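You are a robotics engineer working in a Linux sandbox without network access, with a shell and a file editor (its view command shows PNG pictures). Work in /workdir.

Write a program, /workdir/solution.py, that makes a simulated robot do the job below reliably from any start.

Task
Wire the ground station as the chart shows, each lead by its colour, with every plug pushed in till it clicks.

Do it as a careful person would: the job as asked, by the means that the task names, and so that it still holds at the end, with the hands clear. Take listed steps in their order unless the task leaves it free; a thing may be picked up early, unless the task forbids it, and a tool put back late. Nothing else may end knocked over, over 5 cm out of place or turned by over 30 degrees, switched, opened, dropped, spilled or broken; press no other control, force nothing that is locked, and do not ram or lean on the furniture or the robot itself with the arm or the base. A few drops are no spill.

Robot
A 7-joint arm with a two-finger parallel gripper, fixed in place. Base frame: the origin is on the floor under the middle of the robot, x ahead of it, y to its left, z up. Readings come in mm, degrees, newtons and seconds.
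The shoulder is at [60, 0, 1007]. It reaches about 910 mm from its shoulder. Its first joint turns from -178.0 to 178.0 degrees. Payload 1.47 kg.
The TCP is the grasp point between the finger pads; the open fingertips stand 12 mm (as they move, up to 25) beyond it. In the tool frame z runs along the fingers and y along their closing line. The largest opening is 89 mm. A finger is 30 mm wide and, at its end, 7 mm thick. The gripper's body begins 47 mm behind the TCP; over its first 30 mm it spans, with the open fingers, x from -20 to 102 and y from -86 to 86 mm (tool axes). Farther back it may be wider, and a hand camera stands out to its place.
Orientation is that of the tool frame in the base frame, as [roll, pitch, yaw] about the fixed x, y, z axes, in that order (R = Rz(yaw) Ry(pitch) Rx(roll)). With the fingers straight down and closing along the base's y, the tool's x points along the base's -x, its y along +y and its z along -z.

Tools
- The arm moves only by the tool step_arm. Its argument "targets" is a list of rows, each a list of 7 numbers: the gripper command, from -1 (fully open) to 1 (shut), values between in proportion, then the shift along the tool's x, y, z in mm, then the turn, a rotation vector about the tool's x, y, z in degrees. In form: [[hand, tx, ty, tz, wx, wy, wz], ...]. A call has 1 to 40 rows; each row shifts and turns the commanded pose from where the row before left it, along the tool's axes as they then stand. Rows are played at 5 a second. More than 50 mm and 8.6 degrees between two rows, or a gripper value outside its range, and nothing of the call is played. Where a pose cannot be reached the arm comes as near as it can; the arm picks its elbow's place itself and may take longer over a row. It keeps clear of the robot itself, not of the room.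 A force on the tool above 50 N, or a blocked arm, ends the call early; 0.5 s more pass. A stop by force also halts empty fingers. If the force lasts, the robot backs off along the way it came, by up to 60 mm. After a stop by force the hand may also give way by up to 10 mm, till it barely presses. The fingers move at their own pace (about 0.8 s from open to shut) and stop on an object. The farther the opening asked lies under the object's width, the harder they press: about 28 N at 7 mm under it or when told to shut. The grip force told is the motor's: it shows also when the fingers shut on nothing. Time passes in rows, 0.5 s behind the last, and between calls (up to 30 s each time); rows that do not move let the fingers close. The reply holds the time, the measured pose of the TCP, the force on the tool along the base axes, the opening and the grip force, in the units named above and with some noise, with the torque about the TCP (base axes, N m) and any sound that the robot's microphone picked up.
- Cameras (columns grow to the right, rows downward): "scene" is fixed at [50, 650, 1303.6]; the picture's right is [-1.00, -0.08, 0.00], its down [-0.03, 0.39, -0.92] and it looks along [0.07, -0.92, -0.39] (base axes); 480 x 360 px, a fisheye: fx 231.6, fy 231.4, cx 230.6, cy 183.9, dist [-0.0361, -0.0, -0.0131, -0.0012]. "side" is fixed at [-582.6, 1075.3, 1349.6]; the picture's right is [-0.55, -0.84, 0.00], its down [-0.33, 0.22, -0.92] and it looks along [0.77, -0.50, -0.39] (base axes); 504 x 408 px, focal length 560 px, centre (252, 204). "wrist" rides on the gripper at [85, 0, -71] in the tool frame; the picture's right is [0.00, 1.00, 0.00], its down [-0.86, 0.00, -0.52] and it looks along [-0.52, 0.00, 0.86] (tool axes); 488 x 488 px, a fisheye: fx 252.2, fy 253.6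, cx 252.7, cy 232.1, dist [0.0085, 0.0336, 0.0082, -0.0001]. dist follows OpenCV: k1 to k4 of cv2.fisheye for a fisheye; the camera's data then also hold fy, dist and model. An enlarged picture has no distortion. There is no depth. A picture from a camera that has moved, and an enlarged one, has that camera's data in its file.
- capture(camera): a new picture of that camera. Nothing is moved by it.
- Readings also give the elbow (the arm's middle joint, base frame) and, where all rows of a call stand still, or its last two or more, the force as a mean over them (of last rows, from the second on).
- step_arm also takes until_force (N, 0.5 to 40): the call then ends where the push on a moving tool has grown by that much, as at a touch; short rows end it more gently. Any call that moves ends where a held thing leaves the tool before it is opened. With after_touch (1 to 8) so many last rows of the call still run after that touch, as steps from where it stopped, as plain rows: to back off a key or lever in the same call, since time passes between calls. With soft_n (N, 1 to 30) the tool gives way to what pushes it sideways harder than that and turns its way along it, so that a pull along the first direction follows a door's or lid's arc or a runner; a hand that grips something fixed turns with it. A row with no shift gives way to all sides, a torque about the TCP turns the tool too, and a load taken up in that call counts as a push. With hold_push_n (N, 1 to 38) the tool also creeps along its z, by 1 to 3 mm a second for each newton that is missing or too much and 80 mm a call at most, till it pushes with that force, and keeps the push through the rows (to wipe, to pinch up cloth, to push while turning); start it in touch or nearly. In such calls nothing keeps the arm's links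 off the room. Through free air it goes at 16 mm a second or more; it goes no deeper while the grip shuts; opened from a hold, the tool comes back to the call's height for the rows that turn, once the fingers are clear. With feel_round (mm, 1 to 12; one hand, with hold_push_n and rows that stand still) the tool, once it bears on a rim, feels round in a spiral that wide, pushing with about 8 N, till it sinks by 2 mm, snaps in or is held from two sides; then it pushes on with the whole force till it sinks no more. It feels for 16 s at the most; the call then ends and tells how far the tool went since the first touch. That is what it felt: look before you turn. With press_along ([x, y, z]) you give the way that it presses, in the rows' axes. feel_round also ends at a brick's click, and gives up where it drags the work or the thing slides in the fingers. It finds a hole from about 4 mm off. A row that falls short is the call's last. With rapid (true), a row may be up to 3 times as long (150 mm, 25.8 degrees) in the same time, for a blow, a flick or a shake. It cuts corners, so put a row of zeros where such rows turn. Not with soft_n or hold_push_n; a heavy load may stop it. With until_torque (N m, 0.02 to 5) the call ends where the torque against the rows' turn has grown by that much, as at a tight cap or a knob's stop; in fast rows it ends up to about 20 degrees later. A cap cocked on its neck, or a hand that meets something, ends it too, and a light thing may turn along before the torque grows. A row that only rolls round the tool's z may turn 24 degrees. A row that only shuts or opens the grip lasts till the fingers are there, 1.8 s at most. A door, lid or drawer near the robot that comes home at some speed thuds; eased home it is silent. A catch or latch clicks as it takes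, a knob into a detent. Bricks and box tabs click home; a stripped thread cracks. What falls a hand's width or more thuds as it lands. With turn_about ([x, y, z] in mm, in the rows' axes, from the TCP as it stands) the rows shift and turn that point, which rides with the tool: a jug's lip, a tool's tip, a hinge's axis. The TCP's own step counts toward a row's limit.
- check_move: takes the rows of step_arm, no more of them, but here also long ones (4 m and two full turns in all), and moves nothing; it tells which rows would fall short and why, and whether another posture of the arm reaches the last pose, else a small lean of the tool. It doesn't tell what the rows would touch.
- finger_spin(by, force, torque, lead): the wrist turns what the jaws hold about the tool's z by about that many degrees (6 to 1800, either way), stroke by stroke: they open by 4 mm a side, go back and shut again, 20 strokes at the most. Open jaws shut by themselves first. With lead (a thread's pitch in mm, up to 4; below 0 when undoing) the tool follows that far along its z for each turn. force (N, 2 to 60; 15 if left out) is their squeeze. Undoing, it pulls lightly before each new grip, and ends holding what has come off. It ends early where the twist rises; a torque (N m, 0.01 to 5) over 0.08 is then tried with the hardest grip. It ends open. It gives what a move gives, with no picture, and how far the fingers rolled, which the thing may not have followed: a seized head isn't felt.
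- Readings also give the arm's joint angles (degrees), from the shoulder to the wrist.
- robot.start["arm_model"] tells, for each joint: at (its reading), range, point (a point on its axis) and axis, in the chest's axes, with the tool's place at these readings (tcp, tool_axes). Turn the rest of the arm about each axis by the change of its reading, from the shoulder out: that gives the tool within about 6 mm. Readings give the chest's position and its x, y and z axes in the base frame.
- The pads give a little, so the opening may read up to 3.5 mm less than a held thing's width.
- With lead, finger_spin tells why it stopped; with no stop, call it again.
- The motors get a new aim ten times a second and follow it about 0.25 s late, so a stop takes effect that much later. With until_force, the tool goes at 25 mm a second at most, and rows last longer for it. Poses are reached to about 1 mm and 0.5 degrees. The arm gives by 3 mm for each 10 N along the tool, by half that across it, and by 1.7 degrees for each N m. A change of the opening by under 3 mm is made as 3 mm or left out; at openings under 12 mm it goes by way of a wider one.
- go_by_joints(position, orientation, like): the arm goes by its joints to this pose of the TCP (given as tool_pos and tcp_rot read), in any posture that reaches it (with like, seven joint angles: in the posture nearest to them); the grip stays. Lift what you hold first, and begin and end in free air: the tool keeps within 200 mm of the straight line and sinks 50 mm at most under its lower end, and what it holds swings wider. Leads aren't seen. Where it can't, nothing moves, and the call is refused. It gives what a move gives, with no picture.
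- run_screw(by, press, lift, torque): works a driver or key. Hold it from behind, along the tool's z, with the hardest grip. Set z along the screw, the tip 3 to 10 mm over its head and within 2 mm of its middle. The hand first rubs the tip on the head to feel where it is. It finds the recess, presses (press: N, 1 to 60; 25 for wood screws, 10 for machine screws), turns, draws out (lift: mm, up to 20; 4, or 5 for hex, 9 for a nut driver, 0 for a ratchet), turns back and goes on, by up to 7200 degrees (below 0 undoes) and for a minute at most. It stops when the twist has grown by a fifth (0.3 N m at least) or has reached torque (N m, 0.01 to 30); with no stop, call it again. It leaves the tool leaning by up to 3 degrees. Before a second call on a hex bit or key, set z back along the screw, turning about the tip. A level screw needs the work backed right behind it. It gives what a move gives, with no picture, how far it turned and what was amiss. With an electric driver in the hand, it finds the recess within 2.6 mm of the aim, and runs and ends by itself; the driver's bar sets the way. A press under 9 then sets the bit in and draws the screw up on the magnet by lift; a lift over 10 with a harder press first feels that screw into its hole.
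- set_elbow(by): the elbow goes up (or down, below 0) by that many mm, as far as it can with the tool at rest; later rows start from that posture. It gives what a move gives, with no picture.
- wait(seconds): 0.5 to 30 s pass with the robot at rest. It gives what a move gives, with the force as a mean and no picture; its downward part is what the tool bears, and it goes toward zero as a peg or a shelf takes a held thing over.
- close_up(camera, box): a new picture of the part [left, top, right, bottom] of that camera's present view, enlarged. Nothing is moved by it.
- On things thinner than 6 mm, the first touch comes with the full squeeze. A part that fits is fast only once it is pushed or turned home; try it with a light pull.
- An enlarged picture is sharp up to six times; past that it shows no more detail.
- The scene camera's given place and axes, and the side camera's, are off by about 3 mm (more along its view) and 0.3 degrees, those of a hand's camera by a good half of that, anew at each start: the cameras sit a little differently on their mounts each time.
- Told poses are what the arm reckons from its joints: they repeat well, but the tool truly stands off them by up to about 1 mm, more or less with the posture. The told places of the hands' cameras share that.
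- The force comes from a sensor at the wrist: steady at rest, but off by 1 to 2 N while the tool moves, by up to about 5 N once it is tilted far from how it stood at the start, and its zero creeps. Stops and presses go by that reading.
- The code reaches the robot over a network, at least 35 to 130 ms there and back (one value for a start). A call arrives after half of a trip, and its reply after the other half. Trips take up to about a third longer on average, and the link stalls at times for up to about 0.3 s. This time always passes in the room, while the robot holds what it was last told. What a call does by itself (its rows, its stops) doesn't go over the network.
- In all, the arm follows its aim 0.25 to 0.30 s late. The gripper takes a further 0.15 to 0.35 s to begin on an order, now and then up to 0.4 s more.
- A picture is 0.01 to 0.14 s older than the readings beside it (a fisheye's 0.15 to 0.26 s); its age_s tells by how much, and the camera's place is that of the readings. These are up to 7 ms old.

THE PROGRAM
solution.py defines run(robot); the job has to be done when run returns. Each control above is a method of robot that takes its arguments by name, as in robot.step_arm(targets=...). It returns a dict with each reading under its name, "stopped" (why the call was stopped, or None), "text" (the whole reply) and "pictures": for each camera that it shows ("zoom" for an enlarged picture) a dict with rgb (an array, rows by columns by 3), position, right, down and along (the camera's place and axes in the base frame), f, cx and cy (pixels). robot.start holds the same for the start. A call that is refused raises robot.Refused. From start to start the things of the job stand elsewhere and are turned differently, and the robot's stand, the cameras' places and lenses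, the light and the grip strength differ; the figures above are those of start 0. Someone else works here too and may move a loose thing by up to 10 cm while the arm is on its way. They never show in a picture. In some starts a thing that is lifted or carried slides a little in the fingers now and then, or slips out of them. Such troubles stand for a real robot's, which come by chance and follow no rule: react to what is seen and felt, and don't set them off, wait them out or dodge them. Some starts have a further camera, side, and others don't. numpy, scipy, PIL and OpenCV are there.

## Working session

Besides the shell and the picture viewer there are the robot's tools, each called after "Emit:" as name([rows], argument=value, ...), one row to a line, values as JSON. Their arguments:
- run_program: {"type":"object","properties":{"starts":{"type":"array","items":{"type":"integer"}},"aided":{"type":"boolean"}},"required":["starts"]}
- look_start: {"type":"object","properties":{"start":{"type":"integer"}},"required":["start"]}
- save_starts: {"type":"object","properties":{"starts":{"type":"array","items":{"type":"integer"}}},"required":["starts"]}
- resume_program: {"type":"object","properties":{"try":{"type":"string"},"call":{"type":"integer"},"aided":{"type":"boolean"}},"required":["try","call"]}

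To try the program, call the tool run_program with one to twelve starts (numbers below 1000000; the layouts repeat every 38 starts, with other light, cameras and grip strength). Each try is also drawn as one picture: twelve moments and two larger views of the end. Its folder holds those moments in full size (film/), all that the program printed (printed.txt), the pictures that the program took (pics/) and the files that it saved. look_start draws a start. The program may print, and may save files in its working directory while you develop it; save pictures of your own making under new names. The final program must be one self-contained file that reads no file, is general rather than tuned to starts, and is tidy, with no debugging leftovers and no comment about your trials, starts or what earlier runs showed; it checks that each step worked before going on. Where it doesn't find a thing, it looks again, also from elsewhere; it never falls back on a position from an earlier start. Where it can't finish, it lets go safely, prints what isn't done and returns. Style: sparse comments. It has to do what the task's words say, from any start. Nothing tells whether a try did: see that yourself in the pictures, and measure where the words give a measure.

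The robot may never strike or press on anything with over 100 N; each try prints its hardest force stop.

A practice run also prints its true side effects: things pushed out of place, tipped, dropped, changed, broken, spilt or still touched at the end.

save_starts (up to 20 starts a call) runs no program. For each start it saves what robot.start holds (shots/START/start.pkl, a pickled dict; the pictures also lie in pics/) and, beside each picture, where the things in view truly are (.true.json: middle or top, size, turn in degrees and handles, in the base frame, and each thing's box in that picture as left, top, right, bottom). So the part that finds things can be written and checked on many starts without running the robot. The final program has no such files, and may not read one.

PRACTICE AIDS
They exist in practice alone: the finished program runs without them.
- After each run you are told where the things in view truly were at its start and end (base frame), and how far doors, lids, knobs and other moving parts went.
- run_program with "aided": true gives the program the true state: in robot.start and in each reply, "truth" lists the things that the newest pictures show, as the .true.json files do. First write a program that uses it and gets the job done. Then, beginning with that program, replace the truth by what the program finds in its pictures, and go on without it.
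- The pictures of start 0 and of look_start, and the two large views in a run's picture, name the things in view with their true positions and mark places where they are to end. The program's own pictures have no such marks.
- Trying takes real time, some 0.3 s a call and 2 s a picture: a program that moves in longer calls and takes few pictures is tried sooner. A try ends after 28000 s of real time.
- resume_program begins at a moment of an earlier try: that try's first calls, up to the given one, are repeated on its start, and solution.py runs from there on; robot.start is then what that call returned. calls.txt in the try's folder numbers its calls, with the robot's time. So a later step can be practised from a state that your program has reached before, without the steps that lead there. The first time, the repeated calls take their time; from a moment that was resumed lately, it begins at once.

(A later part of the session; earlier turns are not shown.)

View /tmp/a.png

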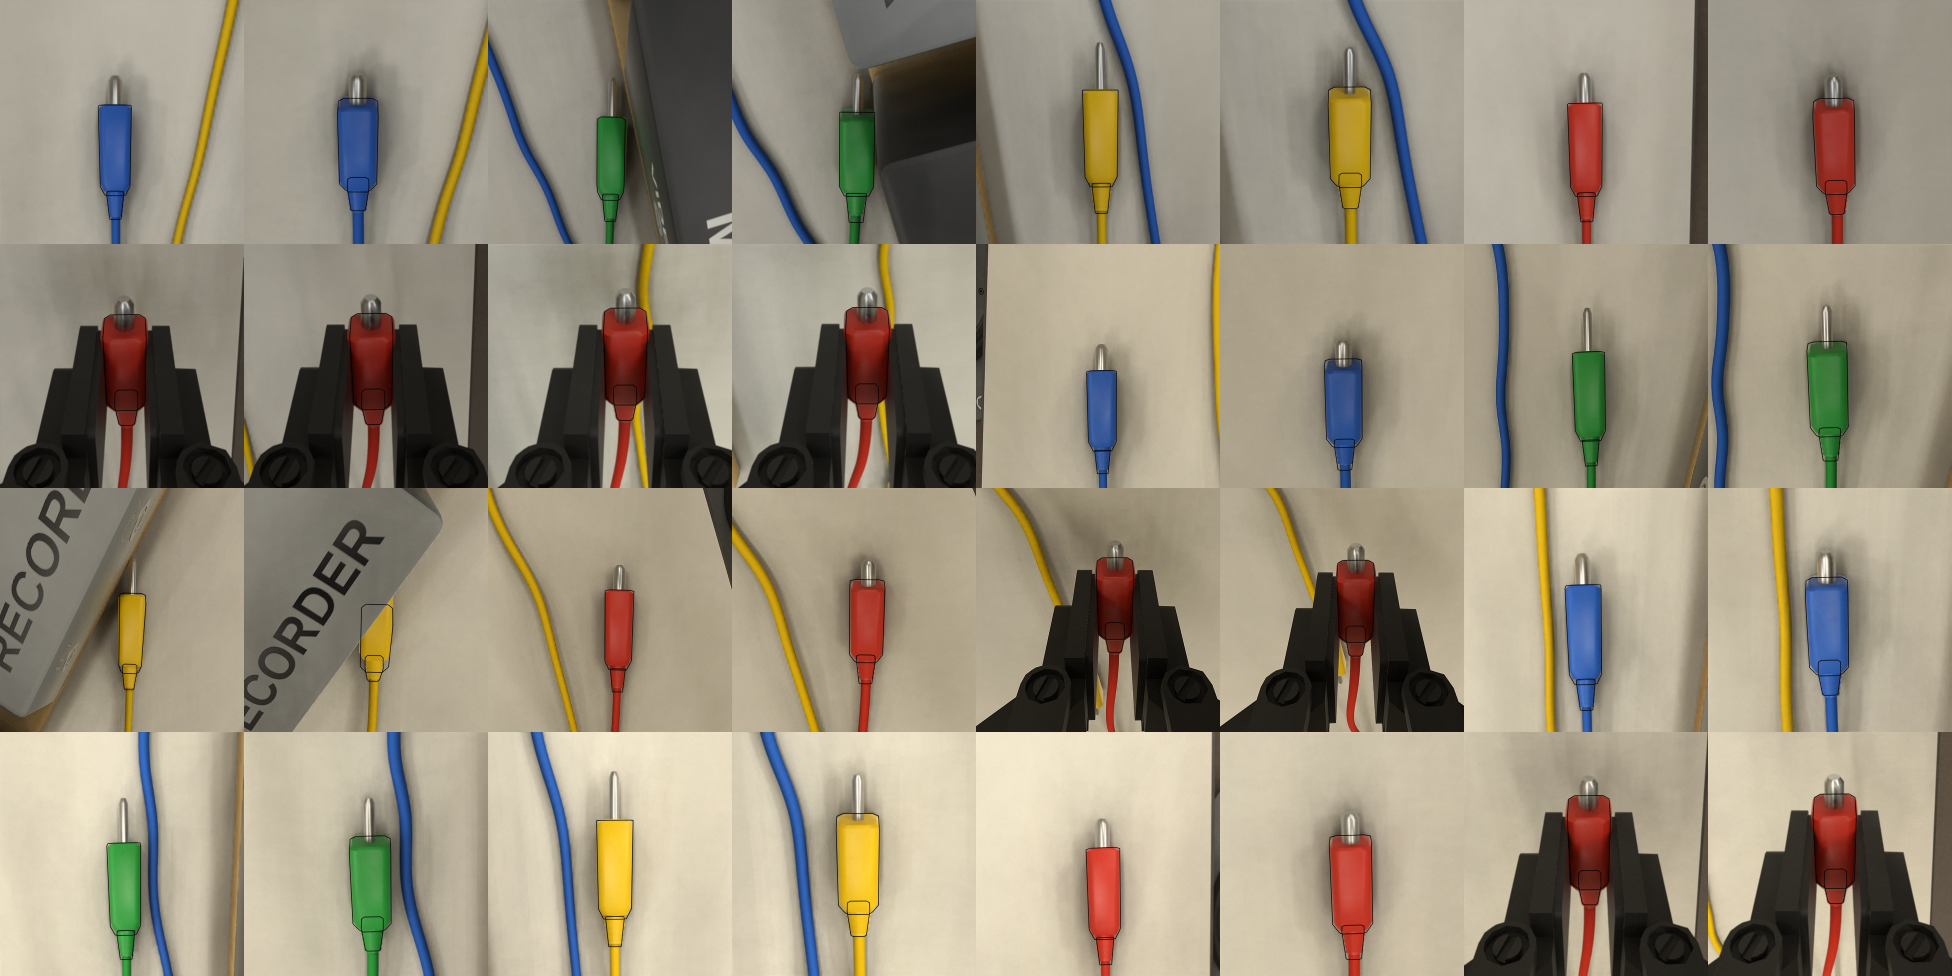

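View /tmp/b.png

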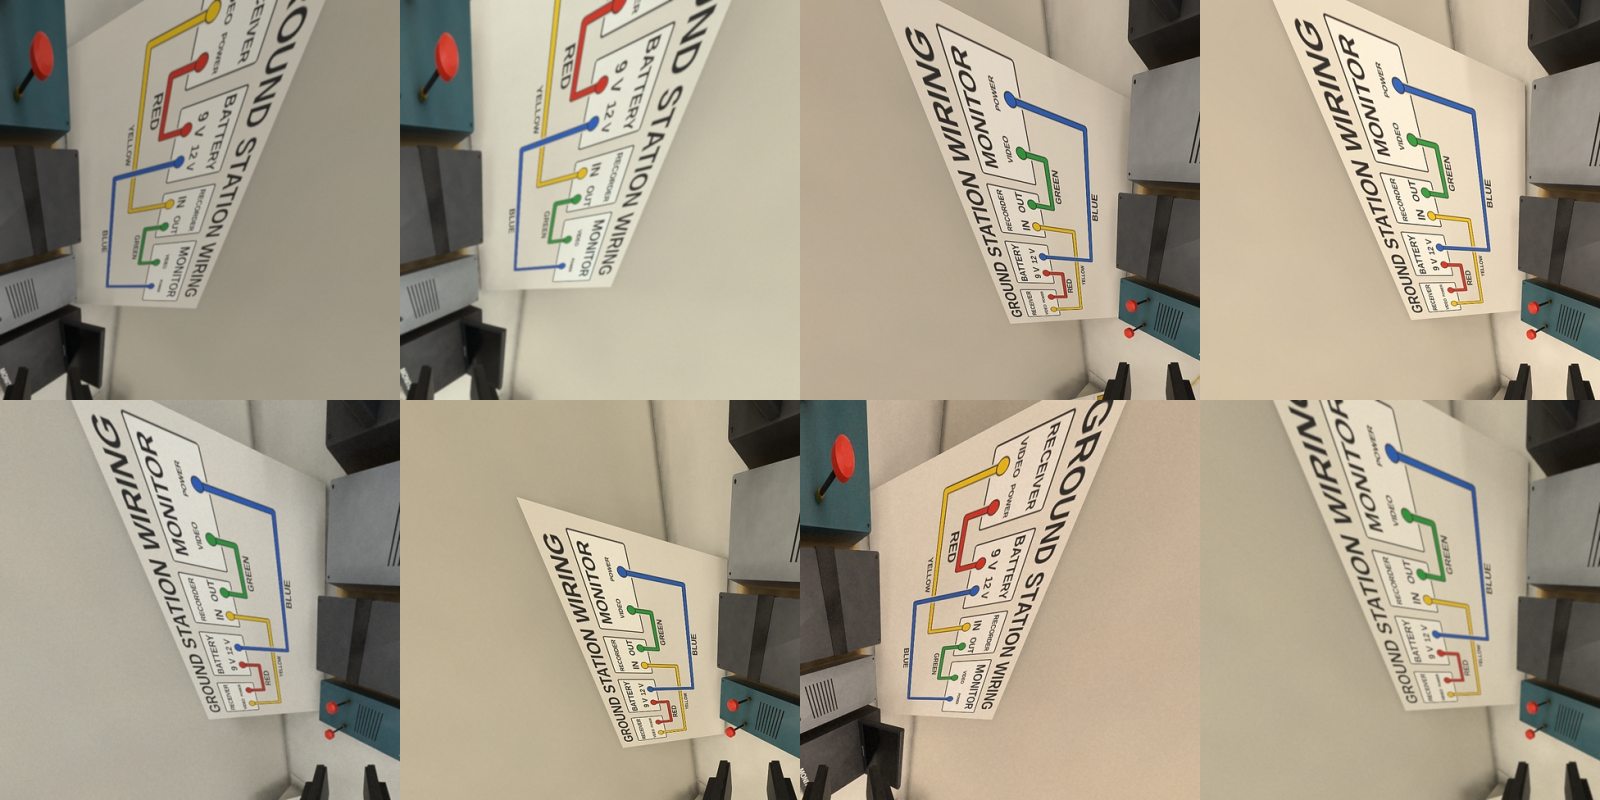

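```bash
cd /workdir && ls && wc -l src/*.py exp_head.py lib.py && cat src/a_geom.py src/b_station.py src/c_arm.py
```

```text
dev.py
e1.py
e2.py
e3.py
e4.py
e5.py
exp_head.py
frames.json
g1.py
g2.py
g3.py
g4.py
g5.py
g6.py
kin.py
lay.py
lib.py
mont.py
ov.py
pics
proto_head.py
runs
shots
solution.py
src
start0
t1.py
t2.py
t3.py
t4.py
t5.py
t6.py
t7.py
t8.py
  122 src/a_geom.py
   54 src/b_station.py
  142 src/c_arm.py
   96 src/d_calib.py
   76 src/e_leads.py
   64 src/f_fit.py
   51 exp_head.py
   29 lib.py
  634 total
"""Wires the ground station as its chart shows. Only the wrist camera is used."""
import cv2
import numpy as np
from scipy import ndimage
from scipy.optimize import least_squares
from scipy.spatial import cKDTree
from scipy.spatial.transform import Rotation

# Station frame: x to the right along the front panels, y into them, z up from the floor.
TABLE = 750.0
SOCKET_X = np.array([-266.0, -214.0, -126.0, -74.0, 9.0, 61.0, 160.0, 240.0])
SOCKET_Z = 790.0
UNITS = [(-293, -187, 826, "teal"), (-162, -38, 842, "dark"), (-17, 87, 822, "grey"), (105, 295, 836, "dark")]
UNIT_DEPTH = 260
BOARD_HALF = 310

SHOULDER = np.array([60.0, 0.0, 1007.0])
CAMERA_AT = np.array([85.0, 0.0, -71.0])
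DOWN = np.diag([1.0, -1.0, -1.0])
UP = np.array([0.0, 0.0, 1.0])
FINGERTIP = 25.0


def turn(axis, degrees):
    return Rotation.from_euler(axis, degrees, degrees=True).as_matrix()


def wrap(degrees):
    return (degrees + 180.0) % 360.0 - 180.0


def heading(v):
    return float(np.degrees(np.arctan2(v[1], v[0])))


def unit(degrees):
    return np.array([np.cos(np.radians(degrees)), np.sin(np.radians(degrees))])


def at_height(xy, z):
    xy = np.asarray(xy, float)
    return np.concatenate([xy, np.full(xy.shape[:-1] + (1,), float(z))], -1)


def grid(xs, ys):
    return np.stack(np.meshgrid(xs, ys), -1).astype(float)


def ramp(value, low, high):
    return np.clip((value - low) / (high - low), 0.0, 1.0)


class Frame:
    """An upright frame given in the base frame."""

    def __init__(self, origin, yaw):
        self.origin, self.yaw, self.axes = np.asarray(origin, float), float(yaw), turn("z", yaw)

    def to_base(self, points):
        return np.asarray(points, float) @ self.axes.T + self.origin

    def from_base(self, points):
        return (np.asarray(points, float) - self.origin) @ self.axes


class View:
    """A wrist picture with its camera; mount is a shift and a turn in the camera's own axes."""

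    def __init__(self, picture, tool_pos, tool_axes, opening):
        self.rgb = np.asarray(picture["rgb"], np.float32)
        u, _, v = np.linalg.svd(np.array([picture["right"], picture["down"], picture["along"]], float))
        self.told_axes, self.told_pos = u @ v, np.asarray(picture["position"], float)
        self.focal = np.array([picture["f"], picture.get("fy", picture["f"])])
        self.centre = np.array([picture["cx"], picture["cy"]])
        self.dist = picture["dist"] if picture.get("model") == "fisheye" else None
        self.tool_pos, self.tool_axes, self.opening = tool_pos, tool_axes, opening
        self.told_offset = self.told_pos - tool_pos - tool_axes @ CAMERA_AT
        self.set_mount(np.zeros(6), np.zeros(3))

    def set_mount(self, mount, offset):
        self.pos = self.told_pos - offset + mount[:3] @ self.told_axes
        self.axes = Rotation.from_rotvec(mount[3:], degrees=True).as_matrix() @ self.told_axes

    def project(self, points):
        q = (np.asarray(points, float) - self.pos) @ self.axes.T
        if self.dist is None:
            scale = 1.0 / np.maximum(q[..., 2], 1e-3)
        else:
            radius = np.hypot(q[..., 0], q[..., 1]) + 1e-9
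            angle = np.arctan2(radius, q[..., 2])
            scale = angle * np.polyval([*self.dist[::-1], 1.0], angle ** 2) / radius
        return self.centre + self.focal * q[..., :2] * scale[..., None]

    def sees(self, points):
        """Which points lie in the picture and are not behind the gripper."""
        uv = self.project(points)
        inside = np.all((uv > 1) & (uv < np.array(self.rgb.shape[1::-1]) - 2), -1)
        if self.dist is not None:
            inside &= np.linalg.norm((uv - self.centre) / self.focal, axis=-1) < 1.08
        ray = (np.asarray(points, float) - self.pos) @ self.tool_axes
        reach = (CAMERA_AT[0] - 15.0) / np.maximum(-ray[..., 0], 1e-3)
        side, depth = np.abs(ray[..., 1]) * reach, CAMERA_AT[2] + ray[..., 2] * reach
        tip, half = (FINGERTIP if self.opening < 50 else 14.0), self.opening / 2
        finger = (depth < tip + 6) & (side > 0.68 * half - 4) & (side < half + 17)
        linkage = depth < tip - 42 - 0.5 * np.maximum(side - half - 20, 0)
        return inside & ~finger & ~(linkage & (side > 0.68 * half - 4)) & (depth > -37)

    def sample(self, points, image=None):
        uv = self.project(points).astype(np.float32)
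        flat = uv.reshape(-1, uv.shape[-2], 2)
        values = cv2.remap(self.rgb if image is None else image, flat, None, cv2.INTER_LINEAR,
                           borderMode=cv2.BORDER_REPLICATE)
        return values.reshape(uv.shape[:-1] + values.shape[2:])


def table_white(colours):
    """The colour of the bench, which is the large, bright and pale thing among these."""
    colours = colours.reshape(-1, 3)
    light = colours.min(1)
    return np.maximum(np.median(colours[light >= 0.85 * np.percentile(light, 96)], 0), 1.0)


def surface_maps(views, z, axis):
    """Evidence, from -1 to 1, for each kind of surface on a level plane."""
    points = at_height(grid(axis, axis), z)
    sums, count = {}, np.zeros(points.shape[:2])
    for view in views:
        seen = view.sees(points)
        if not seen.any():
            continue
        colour = view.sample(points)
        colour = colour / table_white(colour[seen])
        light, cool = colour.mean(-1), colour[..., 1:].min(-1)
        teal = ramp((cool - colour[..., 0]) / (cool + 0.05), 0.12, 0.25)
        kinds = {"teal": teal, "white": ramp(light, 0.62, 0.78), "dark": ramp(light, 0.6, 0.45) * (1 - teal),
                 "grey": ramp(light, 0.42, 0.52) * ramp(light, 0.88, 0.78) * (1 - teal)}
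        for kind, value in kinds.items():
            sums[kind] = sums.get(kind, 0.0) + (2 * value - 1) * seen
        count += seen
    return {kind: cv2.GaussianBlur(total / np.maximum(count, 1), (0, 0), 1.0) for kind, total in sums.items()}


def locate_station(views):
    """Rough frame of the station from the tops of its units and the bench in front, and how well they fit."""
    step = 5.0
    axis = np.arange(-1300, 1301, step)
    high, low = surface_maps(views, 830, axis), surface_maps(views, TABLE, axis)
    if not high or not low:
        return None, 0.0
    weights = {"teal": 1.5, "grey": 1.5, "dark": 1.0}
    parts = [(high[kind], grid(np.linspace(left + 8, right - 8, 5), np.linspace(12, 190, 5)), weights[kind])
             for left, right, _, kind in UNITS]
    along = np.linspace(-290, 290, 16)
    parts += [(low["white"], grid(along, [-14, -45, -90]), 1.5), (-low["white"], grid(along, [10]), 1.0),
              (low["white"], grid([-400, -335, 335, 400], [-60, -20, 0]), 0.5),
              (high["white"], grid([-335, 335], [40, 100, 160]), 0.5)]

    def scores(origins, yaw):
        total = 0.0
        for evidence, points, weight in parts:
            where = origins[:, None] + points.reshape(-1, 2) @ turn("z", yaw)[:2, :2].T
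            cell = np.clip(np.rint((where - axis[0]) / step).astype(int), 0, len(axis) - 1)
            total = total + weight * evidence[cell[..., 1], cell[..., 0]].mean(1)
        return total / sum(part[2] for part in parts)

    def best(candidates):
        found = [(scores(origins, yaw), origins, yaw) for origins, yaw in candidates]
        return max(((s.max(), origins[s.argmax()], yaw) for s, origins, yaw in found), key=lambda f: f[0])

    ahead = grid(np.arange(-450, 451, 18), np.arange(280, 800, 15)).reshape(-1, 2)
    _, origin, yaw = best((SHOULDER[:2] + ahead @ turn("z", a)[:2, :2].T, a) for a in np.arange(-180, 180, 4.0))
    near = grid(np.arange(-24, 25, 3), np.arange(-24, 25, 3)).reshape(-1, 2)
    score, origin, yaw = best((origin + near, a) for a in yaw + np.arange(-5, 5.1, 0.5))
    return Frame([*origin, 0.0], yaw), float(score)


class Trouble(Exception):
    """A step did not go as planned."""


def tool_axes(yaw, roll=0.0, pitch=0.0):
    """Fingers down, camera side towards yaw; roll and pitch lean the tool about its own level axes."""
    return Rotation.from_euler("xyz", [roll, pitch, yaw], degrees=True).as_matrix() @ DOWN


class Arm:
    """Moves the tool through poses [x, y, z, yaw, roll, pitch] of a frame and keeps track of what was commanded."""

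    def __init__(self, robot):
        self.robot, self.state = robot, robot.start
        self.frame = Frame(np.zeros(3), 0.0)
        self.grip = -1.0
        self.mount, self.offset = np.zeros(6), np.zeros(3)
        self.aim = self.first_pose = self.measured()

    def measured(self):
        axes = Rotation.from_euler("xyz", self.state["tcp_rot"], degrees=True).as_matrix()
        return np.array(self.state["tool_pos"], float), axes

    def pose(self, placed=None):
        """The measured pose, or the given one; its yaw is the one within the wrist's range."""
        position, axes = placed or self.measured()
        roll, pitch, yaw = Rotation.from_matrix(self.frame.axes.T @ axes @ DOWN).as_euler("xyz", degrees=True)
        local = self.frame.from_base(position)
        return np.array([*local, self.wrist_yaw(local, yaw), roll, pitch])

    def outward(self, position):
        return 90 + wrap(heading(np.asarray(position[:2]) - self.frame.from_base(SHOULDER)[:2]) - 90)

    def wrist_yaw(self, position, yaw):
        middle = self.outward(position)
        return middle + wrap(yaw - middle)

    def placed(self, pose):
        pose = np.pad(np.asarray(pose, float), (0, 6 - len(pose)))
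        return self.frame.to_base(pose[:3]), self.frame.axes @ tool_axes(*pose[3:])

    def force(self):
        return np.array(self.state.get("mean force", self.state["contact_force"]), float) @ self.frame.axes

    def heard(self, *sounds):
        lines = [line for line in self.state["text"].splitlines() if line.startswith("heard")]
        return any(sound in line for line in lines for sound in sounds)

    def rows_through(self, poses, pace):
        rows, aims, last = [], [], self.pose(self.aim)
        position, axes = self.aim
        for pose in poses:
            pose = np.pad(np.asarray(pose, float), (0, 6 - len(pose)))
            change = pose - last
            count = int(np.ceil(max(np.linalg.norm(change[:3]) / pace, np.linalg.norm(change[3:]) / 8.0, 1e-3)))
            for i in range(count):
                new_position, new_axes = self.placed(last + change * (i + 1) / count)
                twist = Rotation.from_matrix(axes.T @ new_axes).as_rotvec(degrees=True)
                rows.append([self.grip, *((new_position - position) @ axes), *twist])
                position, axes = new_position, new_axes
                aims.append((position, axes))
            last = pose
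        return rows, aims

    def play(self, rows, **options):
        self.state = self.robot.step_arm(targets=[[float(v) for v in row] for row in rows], **options)
        return self.state["stopped"] or ("out of reach" if "out of reach" in self.state["text"] else None)

    def move(self, *poses, pace=40.0, rest=1, **options):
        """Returns why the move ended early, or None."""
        rows, aims = self.rows_through(poses, pace)
        rows, aims = rows + [[self.grip] + [0.0] * 6] * rest, aims + aims[-1:] * rest
        for first in range(0, len(rows), 40):
            part = aims[first:first + 40]
            stopped = self.play(rows[first:first + 40], **options)
            if stopped:
                self.aim_after_stop(stopped, [self.aim] + part)
                return stopped
            self.aim = part[-1]
        return None

    def aim_after_stop(self, reason, aims):
        position, axes = self.measured()
        if "on the row's line" in reason:
            line = np.concatenate([np.linspace(a[0], b[0], 20, endpoint=False) for a, b in zip(aims, aims[1:])])
            nearest = np.linalg.norm(line - position, axis=1).argmin()
            position, axes = line[nearest], aims[nearest // 20 + 1][1]
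        self.aim = position, axes

    def go(self, *poses, **options):
        """A move through free air that has to arrive."""
        for _ in range(2):
            stopped = self.move(*poses, **options)
            if stopped:
                raise Trouble(f"the arm stopped on its way ({stopped})")
            position, axes = self.measured()
            askew = np.degrees(Rotation.from_matrix(axes.T @ self.aim[1]).magnitude())
            if np.linalg.norm(position - self.aim[0]) < 2.5 and askew < 1.2:
                return
            self.aim, poses = (position, axes), poses[-1:]

    def fingers(self, opening):
        """Opens to that many mm; 0 shuts."""
        grip = float(np.clip(1 - 2 * opening / 89.0, -1, 1))
        if grip != self.grip:
            self.grip = grip
            self.play([[grip] + [0.0] * 6] * 3)

    def upright(self, pose):
        """Goes to the pose with the elbow up and the wrist free to turn both ways."""
        position, axes = self.placed(pose)
        swing = heading(position - SHOULDER)
        like = [swing, 0, 0, 105, 0, 75, wrap(swing - self.frame.yaw - pose[3])]
        try:
            self.state = self.robot.go_by_joints(
                position=position.tolist(), like=[float(a) for a in like],
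                orientation=Rotation.from_matrix(axes).as_euler("xyz", degrees=True).tolist())
        except self.robot.Refused:
            return False
        self.aim = self.measured()
        return not self.state["stopped"]

    def view(self, picture):
        view = View(picture, *self.measured(), self.state["grip_width"])
        view.set_mount(self.mount, self.offset)
        return view

    def look(self):
        return self.view(self.robot.capture(camera="wrist")["pictures"]["wrist"])

    def look_closely(self, points):
        """An enlarged picture round these points of the base frame."""
        position, axes = self.measured()
        wide = View(self.robot.start["pictures"]["wrist"], *self.first_pose, 0.0)
        uv = wide.project(((points - position) @ axes) @ self.first_pose[1].T + self.first_pose[0])
        size = np.array(wide.rgb.shape[1::-1])
        half = min(np.ptp(uv, axis=0).max() / 2 + 6, size.min() / 2 - 1)
        middle = np.clip((uv.min(0) + uv.max(0)) / 2, half, size - 1 - half)
        box = [int(v) for v in (*(middle - half), *(middle + half))]
        return self.view(self.robot.close_up(camera="wrist", box=box)["pictures"]["zoom"])
```

```bash
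cd /workdir && cat src/d_calib.py src/e_leads.py src/f_fit.py
```

```text
def socket_points():
    return np.stack([SOCKET_X, np.zeros(8), np.full(8, SOCKET_Z)], 1)


def ring_map(view, frame, xs, zs):
    """How much each place of the panels' plane looks like a light ring round a dark hole."""
    plane = grid(xs, zs)
    points = frame.to_base(np.insert(plane, 1, 0.0, axis=-1))
    light = np.log(view.sample(points).mean(-1) + 20.0)
    radius = np.linalg.norm(grid(np.arange(-24, 25), np.arange(-24, 25)), axis=-1) * (xs[1] - xs[0])
    hole, ring, rim = (cv2.filter2D(light, -1, np.float32(band / band.sum()))
                       for band in (radius < 2.3, (radius > 4.0) & (radius < 6.3), (radius > 8.2) & (radius < 10.5)))
    template = cv2.GaussianBlur(np.float32(((radius > 3.0) & (radius < 7.0)) - 0.5 * (radius <= 3.0)), (0, 0), 1.6)
    match = cv2.matchTemplate(cv2.copyMakeBorder(light, *[19] * 4, cv2.BORDER_REPLICATE), template[5:-5, 5:-5],
                              cv2.TM_CCOEFF_NORMED)
    seen = cv2.erode(np.uint8(view.sees(points)), np.ones((37, 37), np.uint8))
    return np.maximum(match, 0) * ramp(ring - hole, 0.0, 0.1) * ramp(ring - rim, -0.03, 0.03) * seen


def peak(values, row, column):
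    """Fractional place of a local maximum."""
    patch = values[row - 1:row + 2, column - 1:column + 2]
    shift = [(line[0] - line[2]) / (2 * min(line[0] - 2 * line[1] + line[2], -1e-6))
             for line in (patch[:, 1], patch[1])]
    return np.array([row, column]) + np.clip(shift, -1, 1)


def snap_to_rings(views, frame):
    """Shifts and turns a rough frame till its sockets fall on the rings that the views show."""
    xs, zs = np.arange(-340, 320, 0.5), np.arange(730, 850, 0.5)
    moves = np.stack(np.meshgrid(np.arange(-36, 37, 2.0), np.arange(-36, 37, 2.0), np.arange(-7, 7.1, 0.5)), -1)
    moves = moves.reshape(-1, 3)
    angle = np.radians(moves[:, 2:])
    x, y = moves[:, :1] + SOCKET_X * np.cos(angle), moves[:, 1:2] + SOCKET_X * np.sin(angle)
    total = 0.0
    for view in views:
        rings = cv2.GaussianBlur(cv2.dilate(ring_map(view, frame, xs, zs) ** 3, np.ones((17, 11))), (0, 0), 4.0)
        eye = frame.from_base(view.pos)
        share = -eye[1] / (y - eye[1])
        column = np.clip((eye[0] + share * (x - eye[0]) - xs[0]) * 2, 0, len(xs) - 1).astype(int)
        row = np.clip((eye[2] + share * (SOCKET_Z - eye[2]) - zs[0]) * 2, 0, len(zs) - 1).astype(int)
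        total = total + rings[row, column].sum(1)
    move = moves[total.argmax()]
    return Frame(frame.to_base([*move[:2], 0.0]), frame.yaw + move[2])


def sight_rings(views, frame, within):
    """Pixels of the sockets in each view, which may be off by that many mm as a whole."""
    span = np.arange(-within - 13, within + 13.1, 0.5)
    offsets = grid(span, span)
    sightings = []
    for view in views:
        maps = [ring_map(view, frame, x + span, SOCKET_Z + span) for x in SOCKET_X]
        votes = cv2.GaussianBlur(sum(cv2.dilate(rings, np.ones((5, 5))) ** 2 for rings in maps), (0, 0), 2.0)
        shift = offsets.reshape(-1, 2)[(votes * (np.linalg.norm(offsets, axis=-1) < within)).argmax()]
        near = np.linalg.norm(offsets - shift, axis=-1) < 3.5
        for socket, rings in enumerate(maps):
            row, column = np.unravel_index((rings * near).argmax(), rings.shape)
            if rings[row, column] > 0.5 and rings[row - 2:row + 3, column - 2:column + 3].min() > 0.2:
                up, along = span[0] + peak(rings, row, column) / 2
                pixel = view.project(frame.to_base([SOCKET_X[socket] + along, 0.0, SOCKET_Z + up]))
                sightings.append((view, socket, pixel))
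    return sightings


def calibrate(views, rough):
    """Fits the station's frame and the camera's seat on the gripper to the sockets in the views.

    Returns the frame, the mount and its offset, or None where too few sockets agree."""
    offset = np.mean([view.told_offset for view in views], 0)
    start = snap_to_rings(views, rough)
    prior = np.array([50, 50, 1.0, 10, 2.5, 2.5, 2.5, 0.3, 0.3, 0.3])

    def apply(values):
        for view in views:
            view.set_mount(values[4:], offset)
        return Frame(start.origin + values[:3], start.yaw + values[3])

    def misses(values):
        sockets = apply(values).to_base(socket_points())
        errors = [view.project(sockets[socket]) - pixel for view, socket, pixel in sightings]
        return np.concatenate([np.ravel(errors) / 0.5, values / prior])

    values = np.zeros(10)
    for within in (13.0, 5.0, 2.0):
        sightings = sight_rings(views, apply(values), within)
        if len(sightings) < 7:
            return None
        fit = least_squares(misses, values, loss="soft_l1", f_scale=1.5)
        values = fit.x
    if len({socket for _, socket, _ in sightings}) < 5 or np.median(np.abs(fit.fun[:-10])) > 1.5:
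        return None
    calibrate.log = (len(sightings), np.sqrt(np.mean((fit.fun[:-10] * 0.5) ** 2)))
    return apply(values), values[4:], offset


COLOURS = {"red": (0.96, 0.39, 0.36), "yellow": (1.07, 0.94, 0.32),
           "green": (0.36, 0.78, 0.43), "blue": (0.35, 0.54, 0.99)}
PLUG_Z = TABLE + 6.5
PLUG_HALF = 15.0
MAP_X, MAP_Y = np.arange(-700.0, 701.0), np.arange(-330.0, 151.0)


def shares(colours):
    """For each lead, how much of its colour is in these values, which are relative to the bench's white."""
    chroma = colours - colours.mean(-1, keepdims=True)
    strength = np.linalg.norm(chroma, axis=-1) + 1e-6
    result = {}
    for name, colour in COLOURS.items():
        tint = np.float32(colour) - np.float32(colour).mean()
        along = chroma @ tint / np.linalg.norm(tint)
        result[name] = np.float32(along / np.linalg.norm(tint) * ramp(along / strength, 0.87, 0.95))
    return result


def behind_station(eye, points):
    """Which points of the station frame are hidden from the eye by the units or their board."""
    hidden = np.zeros(points.shape[:-1], bool)
    for half, top in ((BOARD_HALF + 3, TABLE + 16), (BOARD_HALF - 13, 845)):
        for z in np.linspace(TABLE, top, 5):
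            at = points + (eye - points) * np.maximum((z - points[..., 2:]) / (eye[2] - points[..., 2:]), 0)
            hidden |= (np.abs(at[..., 0]) < half) & (at[..., 1] > -1.5)
    return hidden


class BenchMap:
    """What one view shows of the bench in the station frame, a millimetre to a cell."""

    def __init__(self, view, frame, white, xs=MAP_X, ys=MAP_Y, z=TABLE + 4):
        self.corner, self.eye = np.array([xs[0], ys[0]]), frame.from_base(view.pos)
        points = at_height(grid(xs, ys), z)
        colours = view.sample(frame.to_base(points)) / white
        self.seen = view.sees(frame.to_base(points)) & ~behind_station(self.eye, points)
        self.share = {name: value * self.seen for name, value in shares(colours).items()}
        self.bench = np.float32(colours.max(-1) > 0.52) * self.seen

    def read(self, layer, xy):
        xy = np.asarray(xy, float) - self.corner
        return ndimage.map_coordinates(layer, [xy[..., 1], xy[..., 0]], order=1)

    def others(self, colour):
        return np.max([value for name, value in self.share.items() if name != colour], 0)

    def plugs(self, colour):
        """Places that look like a plug of that colour: (score, middle, heading of the pin)."""
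        own = np.minimum(self.share[colour] / 0.7, 1)
        covered = np.maximum(own, 0.6 * (self.others(colour) > 0.25))
        smooth = cv2.GaussianBlur(own, (0, 0), 4.0)
        rows, columns = np.nonzero((smooth > 0.5) & (smooth >= cv2.dilate(smooth, np.ones((15, 15)))))
        body, boot = grid(np.arange(-12, 13, 3), [-4, 0, 4]), grid([-19, -23, -27, -32], [0])
        flanks, front = grid(np.arange(-12, 13, 4), [-10.5, 10.5]), grid([19, 22], [-4, 0, 4])
        neck = grid([-22, -27], [-7, 7])

        def best(middles, yaws):
            axes = np.stack([unit(yaws).T, unit(yaws + 90).T], 1)

            def mean(layer, part):
                return self.read(layer, middles[:, None, None] + part.reshape(-1, 2) @ axes).mean(-1)

            score = (0.75 * mean(covered, body) + 0.25 * mean(covered, boot) - 0.6 * mean(own, flanks)
                     - 0.3 * mean(own, front) - 0.3 * mean(own, neck))
            i, j = np.unravel_index(score.argmax(), score.shape)
            return score[i, j], middles[i], yaws[j]

        found = []
        for middle in self.corner + np.stack([columns, rows], 1)[np.argsort(-smooth[rows, columns])[:25]]:
            _, middle, yaw = best(middle + grid(*[np.arange(-10, 11, 2.5)] * 2).reshape(-1, 2), np.arange(0, 360, 10.0))
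            near = middle + grid(*[np.arange(-2, 2.1, 1)] * 2).reshape(-1, 2)
            found.append(best(near, yaw + np.arange(-8, 9, 2.0)))
        return [plug for plug in found if plug[0] > 0.7]


def plug_axes(yaw, pitch):
    return Rotation.from_euler("yz", [pitch, yaw], degrees=True).as_matrix()


def plug_parts(width):
    """Corners of a plug's body, boot and pin; x runs from the body's middle towards the pin."""
    corners = np.array([[a * p, b * q] for p, q in ((1, 0.72), (0.72, 1)) for a in (-1, 1) for b in (-1, 1)])

    def stack(*rings):
        return np.concatenate([np.insert(corners * radius, 0, x, axis=1) for x, radius in rings])

    return [stack((PLUG_HALF, width), (-11.5, width), (-PLUG_HALF, 4.5)), stack((-PLUG_HALF, 3.7), (-25, 2.6)),
            stack((PLUG_HALF, 3.2), (PLUG_HALF + 14, 3.2))]


def outside(corners, pixels):
    """Roughly how far the pixels lie outside the hull of these corners."""
    hull = corners[cv2.convexHull(np.float32(corners), returnPoints=False)[:, 0]]
    sides = np.roll(hull, -1, 0) - hull
    normals = sides[:, ::-1] * [1, -1] / (np.linalg.norm(sides, axis=1, keepdims=True) + 1e-9)
    return (pixels @ normals.T - np.sum(hull * normals, 1)).max(1)


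def fit_plug(views, frame, white, colour, guess, slack):
    """Fits [x, y, z, yaw, pitch] of a plug's body to its outline in the views. Also returns the misfit, 0 to 1."""
    start, slack = np.array([*guess, 6.6]), np.array([*slack, 0.5])

    def outlines(view, values):
        axes = plug_axes(*values[3:5])
        return [view.project(frame.to_base(values[:3] + part @ axes.T)) for part in plug_parts(values[5])]

    def evidence(view, share, values, blur):
        scale = view.focal[0] / np.linalg.norm(frame.to_base(values[:3]) - view.pos)
        body, boot, pin = outlines(view, values)
        margin, step = (2 + 3 * blur) * scale, max(0.6 * blur * scale, 1)
        low = np.maximum(np.vstack([body, boot]).min(0) - margin, 0)
        high = np.minimum(np.vstack([body, boot]).max(0) + margin, np.array(view.rgb.shape[1::-1]) - 1)
        pixels = grid(np.arange(low[0], high[0], step), np.arange(low[1], high[1], step)).reshape(-1, 2)
        own = cv2.GaussianBlur(ramp(share[colour], 0.15, 0.55), (0, 0), 0.8 * blur * scale)
        hidden = np.max([value for name, value in share.items() if name != colour], 0) > 0.25
        hidden = cv2.dilate(np.uint8(hidden), np.ones((int(scale) + 1,) * 2))
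        columns, rows = np.rint(pixels).astype(int).T
        keep = (hidden[rows, columns] == 0) & (outside(pin, pixels) > 0.5 * scale) & (outside(body, pixels) < margin)
        return pixels[keep], own[rows, columns][keep], 0.47 * blur * scale

    def misses(values):
        errors = []
        for view, (pixels, own, soft) in zip(views, targets):
            body, boot, _ = outlines(view, values)
            depth = np.minimum(outside(body, pixels), outside(boot, pixels))
            errors.append((0.5 - 0.5 * np.tanh(depth / soft / 2) - own) * 60 / np.sqrt(len(own)))
        return np.concatenate([*errors, (values - start) / slack])

    colours, values = [shares(view.rgb / white) for view in views], start
    for blur in (3.0, 1.2, 0.6):
        targets = [evidence(view, share, values, blur) for view, share in zip(views, colours)]
        if min(len(own) for _, own, _ in targets) < 40:
            return start[:5], 1.0
        fit = least_squares(lambda change: misses(values + change - 10), np.full(6, 10.0), diff_step=0.01, max_nfev=12)
        values = values + fit.x - 10
    fit_plug.width = values[5]
    return values[:5], float(np.sqrt(np.sum(fit.fun[:-6] ** 2) / len(views)) / 60)
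```

```bash
cd /workdir && cat exp_head.py lib.py e4.py e5.py; nproc
```

```text
import pickle
LOG=open('log.txt','w')
def log(*a):
    print(*[np.round(x,1).tolist() if isinstance(x,np.ndarray) else x for x in a],file=LOG,flush=True)
def reach(arm,pose):
    position,axes=arm.placed(pose)
    wrist=position-247*axes[:,2]-SHOULDER
    return np.hypot(np.hypot(*wrist[:2])-76*axes[2,2]**2,wrist[2])
def camera_pose(arm,x,y,z,yaw,roll=0,pitch=0):
    pose=np.array([*(np.array([x,y,z])-tool_axes(yaw,roll,pitch)@CAMERA_AT),yaw,roll,pitch])
    home=arm.frame.from_base(SHOULDER)
    while reach(arm,pose)>620:
        pose[0]+=5*np.sign(home[0]-pose[0]);pose[1]-=1.5
    return pose
def survey(arm):
    F,sc=locate_station([arm.view(arm.robot.start['pictures']['wrist'])])
    arm.frame=F
    arm.upright(camera_pose(arm,0,-50,1130,90))
    arm.fingers(28)
    views=[]
    for x,yaw in [(30,15),(280,15),(-30,165),(-290,165)]:
        arm.go(camera_pose(arm,x,-130,965,yaw),rest=2);views.append(arm.look())
    arm.frame,arm.mount,arm.offset=calibrate(views,F)
    log('frame',arm.frame.origin,arm.frame.yaw,calibrate.log,arm.frame.from_base(SHOULDER))
def plugs(arm,colour,cams=('wrist',)):
    out={}
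    for c in cams:
        for t in arm.robot.capture(camera=c)['truth']:
            if t['name']==colour+' plug':
                p=arm.frame.from_base(t['centre']);out[tuple(t['centre'])]=np.array([*p,wrap(t['yaw']+90-arm.frame.yaw),t['tilt']])
    return sorted(out.values(),key=lambda p:p[0])
def overview(arm,x,colour):
    arm.go(camera_pose(arm,x,-70,1040,90));return plugs(arm,colour)
PIN={'red':9.5,'blue':9.5,'yellow':14,'green':14};FACE={'red':14.5,'blue':14.5,'yellow':12.5,'green':12.5}
def take(arm,colour,p,hint,z=777.):
    yaw=hint+(p[3]-hint+90)%180-90
    xy=p[:2]+unit(yaw)*(FACE[colour]-19)
    arm.go([*xy,880,yaw]);arm.fingers(28)
    r=arm.move([*xy,z,yaw],pace=20,rest=2);arm.fingers(0)
    log('take',xy,yaw,r,arm.state['grip_width'],arm.state['finger_force'],arm.force())
    return xy,yaw
def insert(arm,colour,k,z=810.5):
    x=SOCKET_X[k];touch=-19-PIN[colour]
    arm.go([x,touch-5,z,90],rest=2);f0=arm.force()
    r=arm.move([x,-19+1,z,90],pace=3,until_force=6,rest=0)
    log(' push1',arm.pose(),arm.force()-f0,r and r[:40],arm.heard('snap'))
    if not arm.heard('snap'):
        arm.play([[1]+[0]*6]*10,hold_push_n=36,feel_round=4,press_along=[1,0,0]);arm.aim=arm.measured()
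        log(' feel',arm.pose(),arm.force()-f0,arm.state['stopped'],arm.heard('snap'),arm.state['time_s'])
    p=arm.pose();arm.fingers(28);arm.move([*p[:2]-[0,3],880,90])
import glob,pickle,json,time
for f in sorted(glob.glob('/workdir/src/[a-y]_*.py')): exec(compile(open(f).read(),f,'exec'))
np.set_printoptions(precision=2,suppress=True,linewidth=160)
def load7(s):
    d=pickle.load(open(f'runs/007_start{s}/data.pkl','rb'))
    V={}
    for tag,p,pos,ax,w in d['pics']:
        p=dict(p);p['rgb']=cv2.imdecode(p['rgb'],1)
        V.setdefault(tag,[]).append(View(p,pos,ax,w))
    return d,V,Frame(*d['F'])
def save(name,im): cv2.imwrite(name,np.clip(im,0,255).astype(np.uint8)[...,::-1] if im.ndim==3 else np.clip(im,0,255).astype(np.uint8))
def pic_view(path,opening=28):
    d=json.load(open(path[:-4]+'.json'));d['rgb']=cv2.imread(path)[:,:,::-1]
    right,along=np.array(d['right']),np.array(d['along']);down=np.array(d['down'])
    x=-.857*down-.515*along;z=-.515*down+.857*along
    u,_,v=np.linalg.svd(np.stack([x,right,z],1));ax=u@v
    return View(d,np.array(d['position'])-ax@CAMERA_AT,ax,opening)
def unpack(d):
    v=View.__new__(View);v.__dict__.update(d);v.rgb=np.float32(cv2.imdecode(d['rgb'],1));return v
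def draw_plug(v,F,p,w=6.6):
    im=np.uint8(v.rgb).copy()
    for part in plug_parts(w)[:2]:
        uv=v.project(F.to_base(p[:3]+part@plug_axes(*p[3:5]).T))
        cv2.polylines(im,[np.int32(cv2.convexHull(np.float32(uv))*16)],True,(0,0,0),1,cv2.LINE_AA,4)
    return im
def tile(ims,cols,w=244):
    ims=[cv2.resize(np.uint8(i),(w,w*i.shape[0]//i.shape[1]),interpolation=cv2.INTER_AREA) for i in ims]
    while len(ims)%cols: ims.append(ims[0]*0)
    return np.vstack([np.hstack(ims[i:i+cols]) for i in range(0,len(ims),cols)])

def trial(arm,c,k,mode,z=810.5):
    x=SOCKET_X[k];touch=-19-PIN[c]
    arm.go([x,touch-4,z,90],rest=3);f0=arm.force();out=[];side=np.zeros(3)
    def note():
        p=arm.pose();f=arm.force()-f0
        out.append(f'{p[1]+19-0.35*p[5]:.1f}:{-f[1]:.0f}'+(f'({f[0]:.0f},{f[2]:.0f})' if np.hypot(f[0],f[2])>2 else '')+('SNAP' if arm.heard('snap') else ''))
        return p,f
    if mode=='feel':
        arm.move([x,touch+3,z,90],pace=3,rest=2);note()
        arm.play([[1]+[0]*6]*10,hold_push_n=14,feel_round=3,press_along=[1,0,0]);arm.aim=arm.measured();note();out.append(str(arm.state['stopped'])[:50])
    else:
        y=touch+3;d=0
        while y<-19+13:
            cmd=np.array([x,y,z+0.25*d,90,0,-0.18*d]);cmd[:3]+=side
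            if mode=='wiggle': arm.move(cmd+[0,0,0,0,0,2],cmd+[0,0,0,2,0,0],cmd+[0,0,0,0,0,-2],cmd+[0,0,0,-2,0,0],cmd,rest=2)
            else: arm.move(cmd,rest=2,pace=3)
            p,f=note()
            if arm.heard('snap'): break
            side+=np.array([0.25,0,0.15])*f
            y+=2;d=max(y-p[1]-1,0)
    log(c,k,mode,' '.join(out));out.clear()
    arm.move([x,-21,z,90],rest=1)
    for y in np.arange(-24,-46,-3.):
        arm.move([x,y,z,90],rest=2);p,f=note()
        if arm.heard('pop'): out.append('POP')
        if p[1]<touch-2: break
    log('     pull',' '.join(out))
def run(robot):
    arm=Arm(robot);survey(arm)
    for c,side,ks,X in (('red',1,(2,3,1),-330),('blue',-1,(7,),0),('green',-1,(5,6,4),270)):
        P=overview(arm,X,c);p=P[-1] if side>0 else P[0]
        if c=='blue' or p[1]>-66: continue
        xy,yaw=take(arm,c,p,90-90*side,777)
        arm.go([*xy,811,yaw],pace=20);arm.go([SOCKET_X[ks[0]]+56*side,-80,811,yaw],[SOCKET_X[ks[0]],-42,810.5,90],pace=20)
        for k,mode in zip(ks,('plain','wiggle','feel')): trial(arm,c,k,mode)
        arm.go([SOCKET_X[ks[0]]+56*side,-80,811,yaw],pace=20);arm.fingers(28);arm.move([SOCKET_X[ks[0]]+56*side,-80,880,yaw])

def pack(v):
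    d=dict(v.__dict__);d['rgb']=cv2.imencode('.png',np.uint8(v.rgb))[1];return d
def run(robot):
    arm=Arm(robot);survey(arm);F=arm.frame;D={'F':(F.origin,F.yaw),'hover':[]}
    left=arm.outward([-75,-100])>90
    arm.go(camera_pose(arm,-75,-20,1130,170 if left else 10,-35 if left else 35),rest=2)
    D['chart']=[pack(arm.look_closely(F.to_base([[-310,370,820],[160,370,820],[-310,490,1010],[160,490,1010]])))]
    log('chart',arm.state['joint angles'])
    V=[];T={}
    for x in (-340,0,340):
        arm.go(camera_pose(arm,x,-80,1040,90,0,-20),rest=2);r=robot.capture(camera='wrist');V.append(arm.view(r['pictures']['wrist']))
        T.update({(t['name'],tuple(t['centre'])):t for t in r['truth'] if t['name'].endswith('plug')});log('top',arm.state['joint angles'])
    D['top']=[pack(v) for v in V];D['truth']=list(T.values())
    P=F.to_base(at_height(grid(np.arange(-450,450,6),np.arange(-20,-110,-6)),753));v=V[1]
    white=D['white']=table_white(v.sample(P)[v.sees(P)])
    held=False
    for c,side in (('blue',-1),('green',-1),('yellow',1),('red',1)):
        found=[p for v in V for p in BenchMap(v,F,white).plugs(c) if p[0]>0.85]
        if not found: continue
        _,xy,yaw=max(found,key=lambda p:side*p[1][0]);yaw=arm.wrist_yaw(xy,yaw)
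        box=F.to_base(at_height(xy+grid([-30,30],[-30,30]).reshape(-1,2),PLUG_Z));vs=[]
        for back in (100,4):
            arm.go([*(xy-back*unit(yaw)),885,yaw],rest=2);vs.append(arm.look_closely(box))
        g=[*xy,PLUG_Z,yaw,0];p,e=fit_plug(vs,F,white,c,g,[10,10,6,10,10])
        H={'c':c,'guess':g,'views':[pack(v) for v in vs]};D['hover'].append(H)
        if c=='red' and p[1]<-70:
            xy=p[:2]-4*unit(p[3]);arm.fingers(20);arm.go([*xy,800,p[3]]);arm.move([*xy,776.7,p[3]],pace=5,until_force=6,rest=2)
            H['at']=arm.pose();arm.fingers(0);H['w']=arm.state['grip_width'];H['hand']=[]
            for z in (811,835):
                arm.move([*xy,z,p[3]],pace=20,rest=2)
                H['hand'].append((arm.pose(),pack(arm.look_closely(F.to_base(at_height(xy+grid([-28,28],[-28,28]).reshape(-1,2),z-20))))))
            arm.move([*xy,778,p[3]],pace=20);arm.fingers(20);arm.move([*xy,880,p[3]])
    pickle.dump(D,open('data.pkl','wb'))
2
```

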